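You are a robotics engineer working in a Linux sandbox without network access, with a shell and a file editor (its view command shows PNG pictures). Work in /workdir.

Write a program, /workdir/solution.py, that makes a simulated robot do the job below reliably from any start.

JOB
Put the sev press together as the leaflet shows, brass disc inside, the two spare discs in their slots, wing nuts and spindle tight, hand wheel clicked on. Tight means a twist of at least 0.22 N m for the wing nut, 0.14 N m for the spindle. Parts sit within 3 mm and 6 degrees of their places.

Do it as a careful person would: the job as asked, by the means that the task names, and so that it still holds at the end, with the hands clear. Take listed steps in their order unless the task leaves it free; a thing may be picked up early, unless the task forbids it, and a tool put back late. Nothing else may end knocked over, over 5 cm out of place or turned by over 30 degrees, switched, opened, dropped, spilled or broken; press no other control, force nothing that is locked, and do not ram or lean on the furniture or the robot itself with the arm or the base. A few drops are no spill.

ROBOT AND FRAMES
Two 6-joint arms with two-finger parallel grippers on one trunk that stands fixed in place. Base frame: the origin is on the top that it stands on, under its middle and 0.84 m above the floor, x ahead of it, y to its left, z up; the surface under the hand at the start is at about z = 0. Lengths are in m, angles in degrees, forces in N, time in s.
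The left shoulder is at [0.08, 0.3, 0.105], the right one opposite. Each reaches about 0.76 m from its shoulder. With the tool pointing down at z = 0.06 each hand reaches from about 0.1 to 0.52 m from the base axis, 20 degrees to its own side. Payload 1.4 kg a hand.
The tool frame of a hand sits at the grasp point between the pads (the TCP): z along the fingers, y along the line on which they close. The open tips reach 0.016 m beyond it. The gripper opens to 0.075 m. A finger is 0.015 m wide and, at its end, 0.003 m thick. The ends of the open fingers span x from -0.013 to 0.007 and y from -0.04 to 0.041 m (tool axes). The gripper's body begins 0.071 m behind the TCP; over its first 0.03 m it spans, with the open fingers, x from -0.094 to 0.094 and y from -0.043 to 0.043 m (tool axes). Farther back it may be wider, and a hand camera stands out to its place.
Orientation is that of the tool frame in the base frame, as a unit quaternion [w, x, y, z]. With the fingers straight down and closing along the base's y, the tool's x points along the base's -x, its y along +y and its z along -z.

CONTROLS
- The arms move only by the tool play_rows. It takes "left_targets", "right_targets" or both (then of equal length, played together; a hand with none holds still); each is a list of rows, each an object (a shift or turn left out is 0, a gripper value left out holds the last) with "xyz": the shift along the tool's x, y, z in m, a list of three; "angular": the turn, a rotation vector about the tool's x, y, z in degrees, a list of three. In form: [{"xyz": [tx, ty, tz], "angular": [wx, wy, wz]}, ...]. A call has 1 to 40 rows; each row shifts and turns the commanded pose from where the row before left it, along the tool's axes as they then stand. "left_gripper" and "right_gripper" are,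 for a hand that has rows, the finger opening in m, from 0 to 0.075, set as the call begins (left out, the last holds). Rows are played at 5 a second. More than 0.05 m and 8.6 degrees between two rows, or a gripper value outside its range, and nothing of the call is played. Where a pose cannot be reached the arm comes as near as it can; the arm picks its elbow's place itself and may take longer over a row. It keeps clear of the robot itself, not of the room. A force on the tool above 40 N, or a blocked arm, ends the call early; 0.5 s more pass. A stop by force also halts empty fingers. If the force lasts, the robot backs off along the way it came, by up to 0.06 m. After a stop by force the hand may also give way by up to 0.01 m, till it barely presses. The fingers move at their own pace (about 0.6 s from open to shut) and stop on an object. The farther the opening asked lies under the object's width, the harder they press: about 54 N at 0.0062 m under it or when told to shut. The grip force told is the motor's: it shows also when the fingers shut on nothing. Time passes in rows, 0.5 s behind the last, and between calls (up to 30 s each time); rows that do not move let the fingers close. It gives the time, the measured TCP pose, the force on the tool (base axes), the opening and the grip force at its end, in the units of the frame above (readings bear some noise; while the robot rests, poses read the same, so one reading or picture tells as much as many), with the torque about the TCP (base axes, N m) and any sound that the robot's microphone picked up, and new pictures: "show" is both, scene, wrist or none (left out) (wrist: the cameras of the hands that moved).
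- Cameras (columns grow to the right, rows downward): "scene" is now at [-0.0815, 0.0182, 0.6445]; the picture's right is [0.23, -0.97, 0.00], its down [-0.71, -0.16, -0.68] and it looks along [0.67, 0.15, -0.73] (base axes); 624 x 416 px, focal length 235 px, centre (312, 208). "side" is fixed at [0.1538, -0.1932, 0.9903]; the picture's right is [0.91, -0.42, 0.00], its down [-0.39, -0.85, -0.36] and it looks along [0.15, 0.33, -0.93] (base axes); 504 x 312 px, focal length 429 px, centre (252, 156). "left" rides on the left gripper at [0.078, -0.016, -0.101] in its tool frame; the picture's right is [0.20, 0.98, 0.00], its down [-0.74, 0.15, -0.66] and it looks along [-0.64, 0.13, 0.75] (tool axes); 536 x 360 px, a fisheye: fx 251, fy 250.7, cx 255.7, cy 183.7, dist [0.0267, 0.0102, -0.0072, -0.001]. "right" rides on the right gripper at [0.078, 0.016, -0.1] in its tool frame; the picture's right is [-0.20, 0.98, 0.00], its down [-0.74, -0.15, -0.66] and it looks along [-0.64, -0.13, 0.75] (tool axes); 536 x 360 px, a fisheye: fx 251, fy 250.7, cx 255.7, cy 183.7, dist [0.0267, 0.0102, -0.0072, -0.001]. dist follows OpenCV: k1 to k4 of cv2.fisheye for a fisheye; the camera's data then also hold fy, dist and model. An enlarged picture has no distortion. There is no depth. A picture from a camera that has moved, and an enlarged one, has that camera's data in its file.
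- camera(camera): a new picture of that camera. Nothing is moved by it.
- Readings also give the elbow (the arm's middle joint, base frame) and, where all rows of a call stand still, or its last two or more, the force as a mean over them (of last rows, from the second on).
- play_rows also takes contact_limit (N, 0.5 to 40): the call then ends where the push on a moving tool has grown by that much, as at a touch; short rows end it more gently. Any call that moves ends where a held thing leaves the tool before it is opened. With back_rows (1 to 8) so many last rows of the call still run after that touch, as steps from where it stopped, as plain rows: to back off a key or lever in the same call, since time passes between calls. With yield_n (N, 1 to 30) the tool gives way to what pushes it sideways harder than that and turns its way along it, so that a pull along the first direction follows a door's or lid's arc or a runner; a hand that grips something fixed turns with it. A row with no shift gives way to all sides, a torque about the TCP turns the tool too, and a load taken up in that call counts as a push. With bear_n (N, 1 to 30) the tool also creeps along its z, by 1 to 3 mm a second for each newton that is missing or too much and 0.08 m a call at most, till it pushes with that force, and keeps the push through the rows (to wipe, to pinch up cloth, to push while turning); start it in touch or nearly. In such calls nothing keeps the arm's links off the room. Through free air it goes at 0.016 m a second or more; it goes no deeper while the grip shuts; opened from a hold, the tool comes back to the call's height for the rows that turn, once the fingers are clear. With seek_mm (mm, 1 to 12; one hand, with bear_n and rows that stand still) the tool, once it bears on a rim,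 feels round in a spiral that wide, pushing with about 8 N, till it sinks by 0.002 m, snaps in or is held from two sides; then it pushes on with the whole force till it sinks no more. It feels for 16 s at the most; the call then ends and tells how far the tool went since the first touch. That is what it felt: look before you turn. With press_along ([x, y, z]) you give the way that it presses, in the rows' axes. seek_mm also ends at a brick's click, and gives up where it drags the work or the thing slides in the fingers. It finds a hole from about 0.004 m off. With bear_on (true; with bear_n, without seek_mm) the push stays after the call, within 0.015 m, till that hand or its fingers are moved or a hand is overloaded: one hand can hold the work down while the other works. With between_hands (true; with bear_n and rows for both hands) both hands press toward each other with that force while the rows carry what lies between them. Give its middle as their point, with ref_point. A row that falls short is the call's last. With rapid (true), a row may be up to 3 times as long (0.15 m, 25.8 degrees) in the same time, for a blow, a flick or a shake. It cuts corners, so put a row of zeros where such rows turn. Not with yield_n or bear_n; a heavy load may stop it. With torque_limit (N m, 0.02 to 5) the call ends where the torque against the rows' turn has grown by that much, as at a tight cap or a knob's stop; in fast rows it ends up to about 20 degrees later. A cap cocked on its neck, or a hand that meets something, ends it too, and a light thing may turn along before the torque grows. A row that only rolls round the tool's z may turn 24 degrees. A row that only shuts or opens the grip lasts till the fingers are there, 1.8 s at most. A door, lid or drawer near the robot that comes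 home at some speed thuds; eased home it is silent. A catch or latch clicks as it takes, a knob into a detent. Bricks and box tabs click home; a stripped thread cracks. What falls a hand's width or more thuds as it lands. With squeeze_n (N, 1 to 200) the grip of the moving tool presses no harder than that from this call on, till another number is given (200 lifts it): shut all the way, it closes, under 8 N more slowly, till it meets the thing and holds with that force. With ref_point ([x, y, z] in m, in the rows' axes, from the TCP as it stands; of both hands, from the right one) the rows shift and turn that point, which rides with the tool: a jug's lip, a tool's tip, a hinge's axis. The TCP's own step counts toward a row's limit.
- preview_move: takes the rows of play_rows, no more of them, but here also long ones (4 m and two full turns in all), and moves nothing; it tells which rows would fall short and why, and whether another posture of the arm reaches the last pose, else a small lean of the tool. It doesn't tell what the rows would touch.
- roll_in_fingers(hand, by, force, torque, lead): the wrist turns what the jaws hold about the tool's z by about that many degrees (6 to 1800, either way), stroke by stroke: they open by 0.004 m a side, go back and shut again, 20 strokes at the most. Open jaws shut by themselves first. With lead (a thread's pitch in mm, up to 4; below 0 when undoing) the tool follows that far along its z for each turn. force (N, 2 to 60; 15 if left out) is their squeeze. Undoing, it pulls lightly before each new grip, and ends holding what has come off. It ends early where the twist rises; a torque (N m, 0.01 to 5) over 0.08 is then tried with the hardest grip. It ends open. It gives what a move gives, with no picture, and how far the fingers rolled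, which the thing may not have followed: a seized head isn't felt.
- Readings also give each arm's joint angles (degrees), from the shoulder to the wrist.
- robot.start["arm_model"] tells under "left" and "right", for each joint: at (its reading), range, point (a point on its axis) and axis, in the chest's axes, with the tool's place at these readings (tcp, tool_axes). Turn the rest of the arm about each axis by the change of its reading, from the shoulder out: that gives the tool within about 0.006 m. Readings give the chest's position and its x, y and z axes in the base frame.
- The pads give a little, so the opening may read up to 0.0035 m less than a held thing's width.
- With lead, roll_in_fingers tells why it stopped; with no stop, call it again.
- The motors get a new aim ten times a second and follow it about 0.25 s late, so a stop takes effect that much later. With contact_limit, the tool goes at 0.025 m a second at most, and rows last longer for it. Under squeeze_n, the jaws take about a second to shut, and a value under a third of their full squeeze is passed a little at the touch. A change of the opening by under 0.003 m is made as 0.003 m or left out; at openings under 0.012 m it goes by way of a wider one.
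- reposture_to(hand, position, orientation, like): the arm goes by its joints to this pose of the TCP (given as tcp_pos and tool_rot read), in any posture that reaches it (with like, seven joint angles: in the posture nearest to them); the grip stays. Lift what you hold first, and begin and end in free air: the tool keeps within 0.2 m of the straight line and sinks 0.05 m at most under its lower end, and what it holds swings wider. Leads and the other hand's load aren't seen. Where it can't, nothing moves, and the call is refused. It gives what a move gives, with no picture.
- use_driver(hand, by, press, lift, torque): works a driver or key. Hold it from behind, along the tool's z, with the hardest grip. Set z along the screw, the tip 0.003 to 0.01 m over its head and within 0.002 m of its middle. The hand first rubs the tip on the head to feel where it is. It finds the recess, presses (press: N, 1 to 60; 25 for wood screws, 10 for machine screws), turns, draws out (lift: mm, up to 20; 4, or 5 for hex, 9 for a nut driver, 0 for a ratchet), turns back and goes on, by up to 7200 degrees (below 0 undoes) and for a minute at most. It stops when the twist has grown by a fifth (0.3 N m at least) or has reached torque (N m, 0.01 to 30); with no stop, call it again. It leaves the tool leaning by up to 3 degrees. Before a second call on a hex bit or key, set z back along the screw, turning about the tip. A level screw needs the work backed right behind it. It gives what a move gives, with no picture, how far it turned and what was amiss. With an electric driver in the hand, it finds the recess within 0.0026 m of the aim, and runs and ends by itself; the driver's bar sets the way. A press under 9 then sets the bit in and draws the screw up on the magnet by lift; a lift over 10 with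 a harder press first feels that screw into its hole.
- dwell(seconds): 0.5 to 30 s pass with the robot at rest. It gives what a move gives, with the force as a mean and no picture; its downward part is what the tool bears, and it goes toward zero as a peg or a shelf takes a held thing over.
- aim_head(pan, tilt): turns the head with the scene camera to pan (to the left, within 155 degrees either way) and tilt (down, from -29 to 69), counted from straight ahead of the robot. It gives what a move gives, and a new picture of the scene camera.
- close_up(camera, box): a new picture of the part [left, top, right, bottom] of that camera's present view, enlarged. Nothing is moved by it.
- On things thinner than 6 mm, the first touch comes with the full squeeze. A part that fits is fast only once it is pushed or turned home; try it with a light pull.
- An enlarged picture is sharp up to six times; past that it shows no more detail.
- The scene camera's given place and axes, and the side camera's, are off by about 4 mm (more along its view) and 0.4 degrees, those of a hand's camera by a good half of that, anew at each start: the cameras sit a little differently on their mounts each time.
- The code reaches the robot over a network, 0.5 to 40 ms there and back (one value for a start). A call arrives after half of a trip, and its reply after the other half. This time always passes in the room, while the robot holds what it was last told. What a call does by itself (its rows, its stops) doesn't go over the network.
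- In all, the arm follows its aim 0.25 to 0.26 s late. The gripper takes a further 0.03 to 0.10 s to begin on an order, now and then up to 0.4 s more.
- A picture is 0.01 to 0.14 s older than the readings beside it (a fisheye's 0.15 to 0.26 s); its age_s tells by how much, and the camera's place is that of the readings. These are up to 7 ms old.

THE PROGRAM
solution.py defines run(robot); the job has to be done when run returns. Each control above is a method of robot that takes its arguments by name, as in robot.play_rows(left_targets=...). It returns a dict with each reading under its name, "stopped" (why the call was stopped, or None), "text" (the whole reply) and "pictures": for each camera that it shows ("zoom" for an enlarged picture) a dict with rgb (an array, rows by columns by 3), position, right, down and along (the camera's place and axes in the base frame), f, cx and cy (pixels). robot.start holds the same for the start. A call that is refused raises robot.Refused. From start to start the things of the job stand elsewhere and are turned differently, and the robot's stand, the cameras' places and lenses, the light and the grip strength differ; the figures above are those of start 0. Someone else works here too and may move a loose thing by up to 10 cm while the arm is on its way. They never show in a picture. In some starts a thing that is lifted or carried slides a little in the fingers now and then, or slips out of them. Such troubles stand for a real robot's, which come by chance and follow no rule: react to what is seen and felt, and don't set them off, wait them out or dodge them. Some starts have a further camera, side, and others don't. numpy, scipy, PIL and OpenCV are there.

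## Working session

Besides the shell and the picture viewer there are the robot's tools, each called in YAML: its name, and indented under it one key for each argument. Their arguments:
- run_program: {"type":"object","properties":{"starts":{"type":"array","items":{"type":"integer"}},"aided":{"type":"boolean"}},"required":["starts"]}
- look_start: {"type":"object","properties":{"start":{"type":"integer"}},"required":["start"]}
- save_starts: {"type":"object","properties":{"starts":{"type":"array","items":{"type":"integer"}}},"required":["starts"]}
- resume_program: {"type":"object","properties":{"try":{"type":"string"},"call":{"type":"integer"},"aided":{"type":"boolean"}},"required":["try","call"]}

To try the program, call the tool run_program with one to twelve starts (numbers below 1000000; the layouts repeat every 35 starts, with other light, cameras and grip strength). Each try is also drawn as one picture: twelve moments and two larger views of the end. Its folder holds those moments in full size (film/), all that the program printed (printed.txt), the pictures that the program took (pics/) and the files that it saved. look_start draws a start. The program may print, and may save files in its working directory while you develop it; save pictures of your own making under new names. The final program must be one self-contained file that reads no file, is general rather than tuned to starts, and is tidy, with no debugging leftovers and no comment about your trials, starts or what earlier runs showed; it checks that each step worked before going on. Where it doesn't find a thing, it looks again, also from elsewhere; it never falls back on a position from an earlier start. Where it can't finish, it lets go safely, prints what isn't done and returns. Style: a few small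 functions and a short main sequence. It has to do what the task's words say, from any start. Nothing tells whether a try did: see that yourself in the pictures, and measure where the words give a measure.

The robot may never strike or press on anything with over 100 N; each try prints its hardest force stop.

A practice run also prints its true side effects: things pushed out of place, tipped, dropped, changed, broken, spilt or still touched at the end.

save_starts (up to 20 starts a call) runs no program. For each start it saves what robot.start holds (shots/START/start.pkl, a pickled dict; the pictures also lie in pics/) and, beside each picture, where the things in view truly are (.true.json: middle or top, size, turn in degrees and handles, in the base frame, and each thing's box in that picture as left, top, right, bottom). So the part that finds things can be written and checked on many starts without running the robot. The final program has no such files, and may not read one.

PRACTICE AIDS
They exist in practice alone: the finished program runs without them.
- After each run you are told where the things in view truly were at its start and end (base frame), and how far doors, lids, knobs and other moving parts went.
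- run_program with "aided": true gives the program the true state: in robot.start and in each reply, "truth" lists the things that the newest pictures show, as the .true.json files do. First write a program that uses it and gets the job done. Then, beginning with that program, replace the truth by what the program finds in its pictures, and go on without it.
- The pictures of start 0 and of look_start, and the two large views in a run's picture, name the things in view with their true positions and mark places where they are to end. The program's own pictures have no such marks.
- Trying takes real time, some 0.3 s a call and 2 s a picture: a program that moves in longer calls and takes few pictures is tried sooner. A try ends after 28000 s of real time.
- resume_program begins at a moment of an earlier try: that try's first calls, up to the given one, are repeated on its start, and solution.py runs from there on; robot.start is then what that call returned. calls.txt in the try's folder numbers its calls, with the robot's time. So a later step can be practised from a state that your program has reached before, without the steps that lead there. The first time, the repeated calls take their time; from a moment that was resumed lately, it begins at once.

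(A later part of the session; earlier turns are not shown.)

```bash
cd /workdir && ls && wc -l core.py hand.py skills.py dbg.py
```

```text
__pycache__
ba.py
build.py
col.py
core.py
dbg.py
dev.py
drops.py
drops2.py
fall.py
fing.py
fit.py
geo.py
hand.py
judge.py
kin.py
mont.py
off.py
old
pics
pist.py
plan.py
runs
shots
showlog.py
skills.py
solution.py
start0
t1.py
t10.py
t11.py
t12.py
t13.py
t14.py
t15.py
t16.py
t17.py
t18.py
t19.py
t2.py
t20.py
t21.py
t22.py
t23.py
t24.py
t25.py
t26.py
t27.py
t28.py
t29.py
t3.py
t30.py
t31.py
t32.py
t33.py
t34.py
t35.py
t36.py
t37.py
t38.py
t4.py
t40.py
t41.py
t42.py
t43.py
t44.py
t45.py
t46.py
t47.py
t48.py
t49.py
t5.py
t50.py
t51.py
t52.py
t53.py
t54.py
t55.py
t56.py
t6.py
t7.py
t8.py
t9.py
tmp
vis.py
  542 core.py
  338 hand.py
  697 skills.py
   72 dbg.py
 1649 total
```

```bash
cd /workdir && cat core.py
```

```text
"""Puts the sev press together with the left arm, guided by its hand camera.

Lengths are in mm and angles in degrees. Every part has a model of its edges.
One Kalman filter fits these models to the pictures; it tracks the parts
together with the errors of the joint readings and of the camera's mount.
"""
from contextlib import suppress
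from copy import copy, deepcopy
from itertools import islice, product

import cv2
import numpy as np
from numpy.linalg import inv, norm
from scipy.spatial import ConvexHull


class Trouble(Exception):
    """A step did not work."""


class Slip(Trouble):
    """The fingers have lost their part."""


# ---------------------------------------------------------------- geometry

def frame(xyz=(0, 0, 0), turn=(0, 0, 0)):
    pose = np.eye(4)
    pose[:3, :3] = cv2.Rodrigues(np.radians(np.array(turn, float)))[0]
    pose[:3, 3] = xyz
    return pose


def turn_of(pose):
    rot = pose[:3, :3]
    axis = np.array([rot[2, 1] - rot[1, 2], rot[0, 2] - rot[2, 0], rot[1, 0] - rot[0, 1]])
    return np.degrees(np.arctan2(norm(axis), np.trace(rot) - 1)) * axis / (norm(axis) + 1e-15)


def yaw_of(pose):
    return np.degrees(np.arctan2(pose[1, 0], pose[0, 0]))


def spin(yaw):
    return frame(turn=(0, 0, yaw))


def raised(pose, height):
    return frame((0, 0, height)) @ pose


def apply(pose, points):
    return np.asarray(points) @ pose[:3, :3].T + pose[:3, 3]


def adjoint(pose):
    """Maps a small motion in a pose's own axes to a motion of the room."""
    rot = pose[:3, :3]
    return np.block([[rot, np.radians(np.cross(pose[:3, 3], rot.T).T)], [np.zeros((3, 3)), rot]])


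def apart(a, b):
    return norm((a - b)[:3, 3]) + 2 * norm(turn_of(inv(a) @ b))


def between(start, goal, step, angle=8.0):
    """Evenly spaced poses after start, up to goal."""
    shift, turn = goal[:3, 3] - start[:3, 3], turn_of(inv(start) @ goal)
    count = int(max(1, np.ceil(norm(shift) / step), np.ceil(norm(turn) / angle)))
    return [frame(shift * k / count) @ start @ frame(turn=turn * k / count) for k in range(1, count + 1)]


def circle(radius, x=0, y=0, corners=32):
    angles = np.arange(corners) * 2 * np.pi / corners
    return np.c_[x + radius * np.cos(angles), y + radius * np.sin(angles)]


def rect(x0, x1, y0, y1):
    return np.array([[x1, y1], [x0, y1], [x0, y0], [x1, y0]], float)


def at_height(outline, z):
    return np.c_[outline, np.full(len(outline), z)]


def planes_of(points):
    return np.unique(ConvexHull(points).equations.round(6), axis=0)


class Solid:
    """A convex prism with holes. Edges: t top, b bottom, s sides, h rims of holes."""

    def __init__(self, outline, z0, z1, holes=(), top=None, pose=np.eye(4), edges='tbsh'):
        self.low = apply(pose, at_height(outline, z0))
        self.high = apply(pose, at_height(outline if top is None else top, z1))
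        self.corners = np.r_[self.low, self.high]
        self.centre = self.corners.mean(0)
        self.radius = norm(self.corners - self.centre, axis=1).max()
        self.planes = planes_of(self.corners)
        taper = 1 if top is None else norm(outline) / norm(top)
        self.holes = [planes_of(apply(pose, np.r_[at_height(h * taper, z0 - 1), at_height(h, z1 + 1)])) for h in holes]
        rims = [apply(pose, at_height(h, z1)) for h in holes]
        self.loops = [self.high] * ('t' in edges) + [self.low] * ('b' in edges) + rims * ('h' in edges)
        self.sides = 's' in edges

    def segments(self, eye):
        found = [np.stack([loop, np.roll(loop, -1, 0)], 1) for loop in self.loops]
        normal = np.cross(np.roll(self.low, -1, 0) - self.low, self.high - self.low)
        normal /= norm(normal, axis=1)[:, None]
        facing = ((eye - self.low) * normal).sum(1) > 0
        shown = (facing != np.roll(facing, 1)) | ((normal * np.roll(normal, 1, 0)).sum(1) < 0.5)
        return np.concatenate(found + [np.stack([self.low, self.high], 1)[shown & self.sides]])

    def hides(self, points, eye):
        length = norm(eye - points, axis=1)
        ray = (eye - points) / length[:, None]
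        near = norm(np.cross(ray, self.centre - eye), axis=1) < self.radius

        def crossing(planes):
            slope = ray[near] @ planes[:, :3].T
            slope[np.abs(slope) < 1e-9] = 1e-9
            t = -(points[near] @ planes[:, :3].T + planes[:, 3]) / slope
            return np.where(slope < 0, t, 0).max(1).clip(0), np.minimum(np.where(slope > 0, t, 1e9).min(1), length[near])

        enter, leave = crossing(self.planes)
        depth = leave - enter
        for a, b in map(crossing, self.holes):
            depth = depth - (np.minimum(leave, b) - np.maximum(enter, a)).clip(0)
        near[near] = depth > 0.3
        return near


class Wire:
    """A line of edges that hides nothing."""

    def __init__(self, points):
        self.corners = np.array(points, float)

    def segments(self, eye):
        return np.stack([self.corners[:-1], self.corners[1:]], 1)

    def hides(self, points, eye):
        return np.zeros(len(points), bool)


# ------------------------------------------------------- shapes of the kit

def tube(radius, z0, z1, bore=0, y=0, corners=32, **options):
    return Solid(circle(radius, 0, y, corners), z0, z1, [circle(bore, 0, y)] if bore else [], **options)


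def lozenge(half_width, half_end):
    points = np.concatenate([circle(12, s * (half_width - 12), 0, 24) for s in (1, -1)]
                            + [circle(5, s * (half_end - 5), t * 71, 16) for s in (1, -1) for t in (1, -1)])
    return points[ConvexHull(points).vertices]


def gripper_shape(width):
    cuts = [(14.5, -5, 2.5), (-1, -18, 5), (-13, -29, 7.2), (-48, -58, 22), (-62, -75, 28)]
    solids = [Solid(rect(-94, 6, -43, 43), -92, -68, edges=''), Solid(circle(31, -44, 0, 12), -200, -92, edges='')]
    for side in (1, -1):
        layers = [rect(far, 7.3, *sorted([side * width / 2, side * (width / 2 + thick)])) for _, far, thick in cuts]
        solids += [Solid(layers[k + 1], cuts[k + 1][0], cuts[k][0], top=layers[k], edges='') for k in range(4)]
        solids.append(Solid(rect(-94, 22, *sorted([side * width / 2, side * (width / 2 + 28)])), -72, -62, edges=''))
    return solids


def finger_outline(width):
    line = np.array([(-46.13, 1.93, -31.82), (-18.29, 0, -0.87), (-4.72, 0, 15.03), (6.95, -0.28, 14.19),
                     (6.99, 2.52, 14.1), (7.35, 7.11, -12.99), (7.1, 20.78, -45.02)])
    return [Wire((line + (0, width / 2, 0)) * (1, side, 1)) for side in (1, -1)]


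POST_Y = 62
UPRIGHT = frame(turn=(90, 0, 0))
WING = np.array([(6, 1.1), (10.8, 2.6), (17.2, 11.3), (17.2, 16.1), (16.1, 19.8), (9.7, 19.8), (6, 10.8)])
SHAPES = {
    'mat': [Solid(rect(-165, 154.4, -109.8, 337.2), 0, 6.3, edges='t')],
    'base': [Solid(rect(-65.2, 49.2, -84.8, 84.8), 10.4, 20.1, edges='tb'), tube(33.75, 22, 24, 31.75, edges='tbh')]
    + [tube(5.47, 22, 154.1, y=y, edges='ts') for y in (POST_Y, -POST_Y)]
    + [tube(2.93, 154.1, 175.6, y=y, edges='ts') for y in (POST_Y, -POST_Y)]
    + [Solid(rect(-54.1, -43.9, y - 26.2, y + 26.2), 22, 34.8, [rect(-51.9, -46.1, y - 24.2, y + 24.2)])
       for y in (32, -32)],
    'bowl': [Solid(circle(30.1), 2.2, 26.3, [circle(35.2)], top=circle(36.05), edges='tbs'), tube(28.85, 0, 3.1, edges='t')],
    'disc': [tube(25.5, -1.5, 1.5, pose=raised(UPRIGHT, 25.5))],
    'spacer': [tube(9.88, 0.9, 50, 6.15)],
    'cradle': [Solid(lozenge(31.1, 14.2), 0.2, 5.6, [circle(20.1), circle(6.3, 0, POST_Y), circle(6.3, 0, -POST_Y)]),
               tube(29.76, 5.6, 18.5, 26.4)],
    'brass disc': [tube(25.42, 0, 3)],
    'ring': [tube(25.5, 0.7, 3.9, 21.4)],
    'barrel': [tube(25.48, 0, 69, 22.2)],
    'piston': [tube(20.95, 1.2, 14.1), tube(7.02, 14.1, 53.9)],
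    'bridge': [Solid(lozenge(27.85, 13.9), 0, 7.5, [circle(3.8, 0, POST_Y), circle(3.8, 0, -POST_Y)]),
               tube(12.65, 7.5, 17.5, 6.7)],
    'nut': [tube(7.28, 0, 10.8, 3.7)] + [Solid(WING, -1.6, 1.6, pose=spin(a) @ UPRIGHT) for a in (0, 180)],
    'spindle': [tube(6, 0, 29.3, edges=''), tube(13.84, 29.3, 47.3, corners=12), tube(4.9, 47.3, 59.5)],
    'wheel': [Solid(circle(1, corners=48) * (22.5 + 1.1 * np.cos(np.arange(48) * np.pi / 3))[:, None], 9.75, 21.2),
              tube(10, 0, 9.75, edges='bs')],
}


# ---------------------------------------------------------------- pictures

class Picture:
    def __init__(self, data):
        self.data, self.focal = data, data['f']
        rgb = data['rgb'].astype(np.float32)
        self.image = cv2.GaussianBlur(rgb * (100 / rgb.mean()), (0, 0), 0.7)
        self.size = np.array(rgb.shape[1::-1])
        u, _, vt = np.linalg.svd(np.array([data['right'], data['down'], data['along']]).T)
        self.pose = frame(np.array(data['position']) * 1000)
        self.pose[:3, :3] = u @ vt
        soft = cv2.GaussianBlur(self.image, (0, 0), 1.2)
        slope = (cv2.Sobel(soft, -1, 1, 0) + 1j * cv2.Sobel(soft, -1, 0, 1)) / 8
        self.grain = np.pad((slope ** 2).sum(2) / ((np.abs(slope) ** 2).sum(2) + 10), 1)

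    def project(self, points):
        """Pixels of points that are given in the camera's axes."""
        data, flat, depth = self.data, points[..., :2], points[..., 2]
        if data.get('model') == 'fisheye':
            radius = norm(flat, axis=-1) + 1e-9
            angle = np.arctan2(radius, depth)
            scale = angle * np.polyval([*data['dist'][::-1], 1], angle ** 2) / radius
        else:
            scale = 1 / np.maximum(depth, 1)
        return flat * scale[..., None] * (self.focal, data.get('fy', self.focal)) + (data['cx'], data['cy'])

    def rays(self):
        """The direction of each pixel of a fisheye picture."""
        flat = (np.dstack(np.meshgrid(*map(np.arange, self.size))) + 0.5 - (self.data['cx'], self.data['cy'])) / self.focal
        radius, angles = norm(flat, axis=2, keepdims=True) + 1e-9, np.linspace(0, 1.5, 99)
        angle = np.interp(radius, angles * np.polyval([*self.data['dist'][::-1], 1], angles ** 2), angles)
        return np.dstack([flat * np.sin(angle) / radius, np.cos(angle)])

    def shows(self, points):
        pixels = self.project(points)
        inside = ((pixels > 4) & (pixels < self.size - 5)).all(-1)
        return inside & (points[..., 2] > 0.5 * norm(points, axis=-1))

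    def normals(self, points, tangents):
        along = self.project(points + 0.1 * tangents) - self.project(points)
        return np.c_[-along[:, 1], along[:, 0]] / (norm(along, axis=1)[:, None] + 1e-12)

    def nearest_edges(self, pixels, normals, reach):
        """How far along each normal an edge lies, and how clear that edge is (0 to 1)."""
        steps = np.arange(-int(2 * reach) - 3, int(2 * reach) + 4)
        line = pixels[:, None] + steps[:, None] * normals[:, None] - 0.5
        aside = normals[:, None, ::-1] * (-1.5, 1.5)
        profile = sum(cv2.remap(self.image, (line + k * aside).astype(np.float32), None, cv2.INTER_LINEAR,
                                borderMode=cv2.BORDER_REPLICATE) for k in (-1, 0, 1)) / 3
        slope = norm(profile[:, 2:] - profile[:, :-2], axis=2) / 2
        a, b, c, steps = slope[:, :-2], slope[:, 1:-1], slope[:, 2:], steps[2:-2]
        merit = np.where((b >= a) & (b > c), np.sqrt(b), 0) * np.exp(-0.5 * (steps / reach) ** 2)
        best = np.arange(len(pixels)), merit.argmax(1)
        a, b, c = a[best], b[best], c[best]
        offset = steps[best[1]] + np.clip(0.5 * (a - c) / np.minimum(a - 2 * b + c, -1e-6), -0.5, 0.5)
        return offset, np.clip((b - 2) / 8, 0, 1) * (merit[best] > 0)

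    def agreement(self, placings, normals):
        """For each placing of a model's edge points: how well the picture's edges run with them."""
        pixels = (self.project(placings) + 1).clip(0, self.size + 1).astype(int)
        return (self.grain[pixels[..., 1], pixels[..., 0]] * (normals @ (1, -1j)) ** 2).real.mean(-1)


def edge_points(picture, shape, pose, gap=4):
    """Points and tangents, in the shape's axes, of its edges as seen with it at pose in the camera's axes."""
    ends = np.concatenate([solid.segments(inv(pose)[:3, 3]) for solid in shape])
    run = ends[:, 1] - ends[:, 0]
    length = norm(run, axis=1)
    share = length * picture.focal / norm(apply(pose, ends.mean(1)), axis=1) / gap
    total = np.r_[0, np.cumsum(share)]
    marks = np.arange(0.5, total[-1])
    k = np.searchsorted(total, marks) - 1
    points = ends[k, 0] + ((marks - total[k]) / share[k])[:, None] * run[k]
    shown = picture.shows(apply(pose, points))
    return points[shown], (run[k] / length[k, None])[shown]


def unhidden(points, bodies):
    """Which points (camera's axes) none of the bodies hides."""
    free = np.ones(len(points), bool)
    for shape, pose in bodies:
        local, eye = apply(inv(pose), points), inv(pose)[:3, 3]
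        for solid in shape:
            free &= ~solid.hides(local, eye)
    return free


# --------------------------------------------------------------------- arm

JOINT_STIFFNESS = np.radians([80, 80, 80, 10, 10, 10]) * 1000


class Kinematics:
    def __init__(self, start):
        model, joints = start['arm_model']['left'], [0, 1, 3, 4, 5, 6]
        chest = np.array(start['chest position'])
        self.home, self.range = np.array(model['at'])[joints], np.array(model['range'])[joints]
        self.points = (np.array(model['point'])[joints] + chest) * 1000
        self.axes = np.array([axis / norm(axis) for axis in np.array(model['axis'])[joints]])
        u, _, vt = np.linalg.svd(np.array(model['tool_axes']).T)
        self.tool = frame((np.array(model['tcp']) + chest) * 1000)
        self.tool[:3, :3] = u @ vt

    def forward(self, angles):
        """The tool's pose, the room motion per degree of each joint, and the joints' places."""
        pose, points, axes = np.eye(4), [], []
        for point, axis, angle in zip(self.points, self.axes, angles - self.home):
            points.append(apply(pose, point))
            axes.append(pose[:3, :3] @ axis)
            joint = frame(turn=axis * angle)
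            joint[:3, 3] = point - joint[:3, :3] @ point
            pose = pose @ joint
        return pose @ self.tool, np.c_[np.radians(np.cross(points, axes)), axes].T, np.array(points)

    def motors(self, angles):
        """The middles of the elbow and of the two motors that stand out at the wrist."""
        _, motions, points = self.forward(angles)
        return np.array([points[2], points[3], points[4] + 40 * motions[3:, 4]])

    def pressing(self, angles, point, force):
        """The aim at which the soft arm, stopped at these angles, presses straight down on a point."""
        motions = self.forward(angles)[1]
        lever = np.degrees(motions[2]) + np.cross(motions[3:].T, point)[:, 2]
        return self.forward(angles - force * lever / JOINT_STIFFNESS)[0]

    def inverse(self, goal, angles=None):
        """Joint angles for a pose, or None."""
        angles = self.home if angles is None else angles
        for _ in range(40):
            pose, motions, _ = self.forward(angles)
            miss = inv(pose) @ goal
            miss = np.r_[miss[:3, 3], turn_of(miss)]
            if np.abs(miss).max() < 1e-3:
                return angles
            step = np.linalg.lstsq(inv(adjoint(pose)) @ motions, miss, rcond=1e-4)[0]
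            angles = angles + step * min(1, 20 / np.abs(step).max())
        return None


def read_pose(reply):
    w, *axis = reply['left_tool_rot']
    turn = np.degrees(2 * np.arctan2(norm(axis), w)) * np.array(axis) / norm(axis)
    return frame(np.array(reply['left_tcp_pos']) * 1000, turn)


# ------------------------------------------------------------------- scene

class Scene:
    """Poses of everything, each in the axes of its parent, with their joint uncertainty."""

    def __init__(self, kinematics, names):
        self.kinematics = kinematics
        self.slots = {name: slice(6 * k, 6 * k + 6) for k, name in enumerate(['joints', 'tool', 'camera', 'fingers', *names])}
        self.cov = 1e-4 * np.eye(6 * len(self.slots))
        self.shape, self.parent, self.local, self.wall = {}, {}, {}, None
        self.angles, self.offsets = kinematics.home, np.zeros(6)
        self.doubt('joints', (0.7, 1, 1.5, 2.5, 2.5, 2.5))
        self.put('tool', 'joints', np.eye(4), (0.3,) * 6)
        self.put('fingers', 'tool', np.eye(4), (0.01,) * 6)

    def doubt(self, name, sigma, axes=np.eye(4)):
        """Adds to the uncertainty of one entry, along axes that ride with it."""
        spread = adjoint(axes) * sigma
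        self.cov[self.slots[name], self.slots[name]] += spread @ spread.T

    def put(self, name, parent, local, sigma, axes=np.eye(4)):
        self.parent[name], self.local[name] = parent, local
        self.cov[self.slots[name]], self.cov[:, self.slots[name]] = 0, 0
        self.doubt(name, sigma, axes)

    def chain(self, name):
        """A pose in the room, and how it moves with each entry of the state."""
        if name in (None, 'joints'):
            pose, moves = np.eye(4), np.zeros((6, len(self.cov)))
            if name:
                pose, moves[:, :6], _ = self.kinematics.forward(self.angles + self.offsets)
            return pose, moves
        pose, moves = self.chain(self.parent[name])
        pose = pose @ self.local[name]
        moves[:, self.slots[name]] = adjoint(pose)
        return pose, moves

    def pose(self, name):
        return self.chain(name)[0]

    def shift(self, step):
        self.offsets = self.offsets + step[:6]
        for name in self.local:
            self.local[name] = self.local[name] @ frame(*step[self.slots[name]].reshape(2, 3))

    def visible_edges(self, picture, names, gap=4):
        """Per body: the points and tangents of the edges that should show."""
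        view = inv(self.pose('camera'))
        poses = {name: view @ self.pose(name) for name in self.shape}
        found = {name: edge_points(picture, self.shape[name], poses[name], gap) for name in names}
        points = np.concatenate([apply(poses[name], found[name][0]) for name in names])
        free = unhidden(points, [(self.shape[name], poses[name]) for name in self.shape])
        free = np.split(free, np.cumsum([len(found[name][0]) for name in names]))
        return {name: (found[name][0][ok], found[name][1][ok]) for name, ok in zip(names, free) if ok.sum() > 5}

    def measure(self, picture, edges, reach):
        """Per body: the misses of its edge points, their clarity, spread and dependence on the state."""
        camera, camera_moves = self.chain('camera')
        for name, (points, tangents) in edges.items():
            pose, moves = self.chain(name)
            relative = inv(camera) @ pose
            seen = apply(relative, points)
            pixels, normals = picture.project(seen), picture.normals(seen, tangents @ relative[:3, :3].T)
            miss, clear = picture.nearest_edges(pixels, normals, reach)
            slope = np.stack([((picture.project(seen + e) - pixels) * normals).sum(1) for e in np.eye(3) / 100], 1) * 100
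            rows = np.c_[slope, np.radians(np.cross(seen, slope))]
            spread = np.hypot(0.6, 0.15 * norm(slope, axis=1))
            yield name, miss, clear, spread, rows @ adjoint(inv(camera)) @ (moves - camera_moves)

    def update(self, pictures, names, reaches):
        """Fits the bodies' edges to pictures from one viewpoint, the enlarged ones in the last four rounds.

        Returns how well each body fits (0 to 1).
        """
        prior, total, edges = inv(self.cov), np.zeros(len(self.cov)), []
        for left, reach in enumerate(reaches, -len(reaches)):
            if left % 4 == 0 or not edges:
                edges = [self.visible_edges(picture, names) for picture in (pictures if left >= -4 else pictures[:1])]
            found = [(*body, reach * np.sqrt(picture.focal / 250)) for picture, seen in zip(pictures, edges)
                     for body in self.measure(picture, seen, reach * np.sqrt(picture.focal / 250))]
            if not found:
                return {}
            owner, width = (np.concatenate([[body[k]] * len(body[1]) for body in found]) for k in (0, 5))
            miss, clear, spread, rows = (np.concatenate([body[k] for body in found]) for k in (1, 2, 3, 4))
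            step = np.zeros(len(total))
            for narrow in (1, 0.6, 0.4, 0.4):
                weight = clear / (1 + ((miss - rows @ step) / (narrow * width)) ** 2) ** 2 / (6 * spread ** 2)
                information = (rows.T * weight) @ rows + prior
                step = np.linalg.solve(information, (rows.T * weight) @ miss - prior @ total)
            self.shift(step)
            total += step
        self.cov = inv(information)
        self.cov = (self.cov + self.cov.T) / 2
        fits = clear * np.exp(-0.5 * ((miss - rows @ step) / (1.3 * spread)) ** 2)
        return {str(name): fits[owner == name].mean() for name in set(owner)}

    def slides(self, picture, name, axes, spins):
        """Likely poses of a held part that has slid along x and z, swung about y or spun about z of its grip's axes."""
        pose = inv(self.pose('camera')) @ self.pose(name) @ axes
        shifts = np.mgrid[-9:9:25j, :1, -9:9:25j].reshape(3, -1).T
        for points, tangents in self.visible_edges(picture, [name]).values():
            points = apply(inv(axes), points)
            normals = picture.normals(apply(pose, points), tangents @ (pose @ inv(axes))[:3, :3].T)
            for turn in product([0], np.linspace(-18, 18, 25), range(-12, 13, 4) if spins else [0]):
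                scores = picture.agreement(apply(pose @ frame(turn=turn), points) + (shifts @ pose[:3, :3].T)[:, None], normals)
                scores -= 0.005 * (norm(shifts, axis=1) + norm(turn) / 2)
                yield scores.max(), self.local[name] @ axes @ frame(shifts[scores.argmax()], turn) @ inv(axes)

    def aim_camera(self, picture, names, span):
        """Finds the camera's direction roughly, within span degrees."""
        camera, moves = self.chain('camera')
        edges = [(inv(camera) @ self.pose(name), *seen) for name, seen in self.visible_edges(picture, names, 8).items()]
        points = np.concatenate([apply(pose, points) for pose, points, _ in edges])
        normals = picture.normals(points, np.concatenate([tangents @ pose[:3, :3].T for pose, _, tangents in edges]))
        steps = np.arange(-span, span + 0.1, 0.7)
        turns = np.stack(np.meshgrid(steps, steps, steps[::2]), -1).reshape(-1, 3)
        scores = [picture.agreement(points - np.cross(np.radians(some)[:, None], points), normals)
                  for some in np.array_split(turns, 20)]
        rows = camera[:3, :3].T @ moves[3:]
        gain = self.cov @ rows.T @ inv(rows @ self.cov @ rows.T + 0.5 * np.eye(3))
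        self.shift(gain @ turns[np.concatenate(scores).argmax()])


def own_edges(picture, shape, seen):
    """Points (camera's axes) and normals of the edges that a shape alone would show."""
    points, tangents = edge_points(picture, shape, seen, 3)
    free = unhidden(apply(seen, points), [(shape, seen)])
    points = apply(seen, points[free])
    return points, picture.normals(points, tangents[free] @ seen[:3, :3].T)


def search(picture, camera, shape, centre, span, yaws, step=2.0):
    """The best fit of an upright shape, as (score, pose), for each yaw and each tile within span of a pose."""
    count = np.ceil(span / step / 20 - 0.5)
    tiles, grid = np.arange(-count, count + 1) * 20 * step, np.mgrid[-10:11, -10:11, :1].reshape(3, -1).T * step
    for x, y, yaw in product(tiles, tiles, yaws):
        pose = frame((x, y, 0)) @ centre @ spin(yaw)
        points, normals = own_edges(picture, shape, inv(camera) @ pose)
        if len(points) > 12:
            skip = 1 + len(points) // 150
            scores = picture.agreement(points[::skip] + (grid @ camera[:3, :3])[:, None], normals[::skip])
            yield scores.max(), frame(grid[scores.argmax()]) @ pose


def best_of(found, count, gap=36):
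    """The poses of the best fits that differ clearly from each other."""
    poses = []
    for _, pose in sorted(found, key=lambda fit: -fit[0]):
        if len(poses) < count and all(apart(pose, other) > gap for other in poses):
            poses.append(pose)
    return poses


class Changes:
    """What is new in a picture of the hand camera, apart from some bodies. Each picture comes with its camera's pose."""

    def __init__(self, picture, camera, earlier, earlier_camera, ignored):
        self.picture, self.camera, rays = picture, camera, picture.rays()
        self.rays = rays @ camera[:3, :3].T
        pixels = earlier.project(apply(inv(earlier_camera), self.on_level(self.rays, 15))) - 0.5
        old = cv2.remap(earlier.image, pixels.astype(np.float32), None, cv2.INTER_LINEAR)
        old, new = (light - 0.8 * light.mean(2, keepdims=True) for light in np.log([old + 15, picture.image + 15]))
        excess = norm(np.maximum(cv2.erode(old, None) - new, new - cv2.dilate(old, None)).clip(0), axis=2)
        hidden = ~unhidden(500 * rays.reshape(-1, 3), ignored).reshape(excess.shape)
        hidden |= ((pixels < 2) | (pixels > picture.size - 3)).any(2) | (rays[..., 2] < 0.5)
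        self.gain = ((excess - 0.12) / 0.15).clip(-0.4, 1) * (1 - cv2.dilate(np.float32(hidden), None, iterations=8))
        self.grain = picture.grain[1:-1, 1:-1] * cv2.dilate(np.float32(self.gain > 0), None, iterations=4)

    def on_level(self, rays, height):
        return self.camera[:3, 3] + rays * (self.camera[2, 3] - height) / np.maximum(-rays[..., 2:], 0.1)

    def spots(self, near, count):
        """The directions of the largest changed patches, of those near a point rather than far ones."""
        weight = cv2.GaussianBlur(self.gain.clip(0), (0, 0), 12)
        ground = self.on_level(self.rays, 15)
        for _ in range(count):
            peak = np.unravel_index((weight * np.exp(-norm(ground - near, axis=2) / 120)).argmax(), weight.shape)
            if weight[peak] > 0.02:
                yield self.rays[peak]
            weight = weight * (norm(ground - ground[peak], axis=2) > 40)

    def match(self, shape, surface, pose):
        """Shifts a shape to where it best covers the change and follows its edges. Returns (score, pose)."""
        picture, seen = self.picture, inv(self.camera) @ pose
        points, normals = own_edges(picture, shape, seen)
        shifts = np.mgrid[-20:21:2, -20:21:2, :1].reshape(3, -1).T
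        middle = apply(seen, surface.mean(0))
        moves = picture.project(middle + shifts @ self.camera[:3, :3]) - picture.project(middle)
        cells = np.unique(picture.project(apply(seen, surface)) // 4, axis=0) * 4 + 2

        def read(image, pixels):
            pixels = (pixels + moves[:, None]).clip(0, picture.size - 1).astype(int)
            return image[pixels[..., 1], pixels[..., 0]]

        scores = read(self.gain, cells).sum(1) + 1.5 * (read(self.grain, picture.project(points)) @ (normals @ (1, -1j)) ** 2).real
        return scores.max(), frame(shifts[scores.argmax()]) @ pose
```

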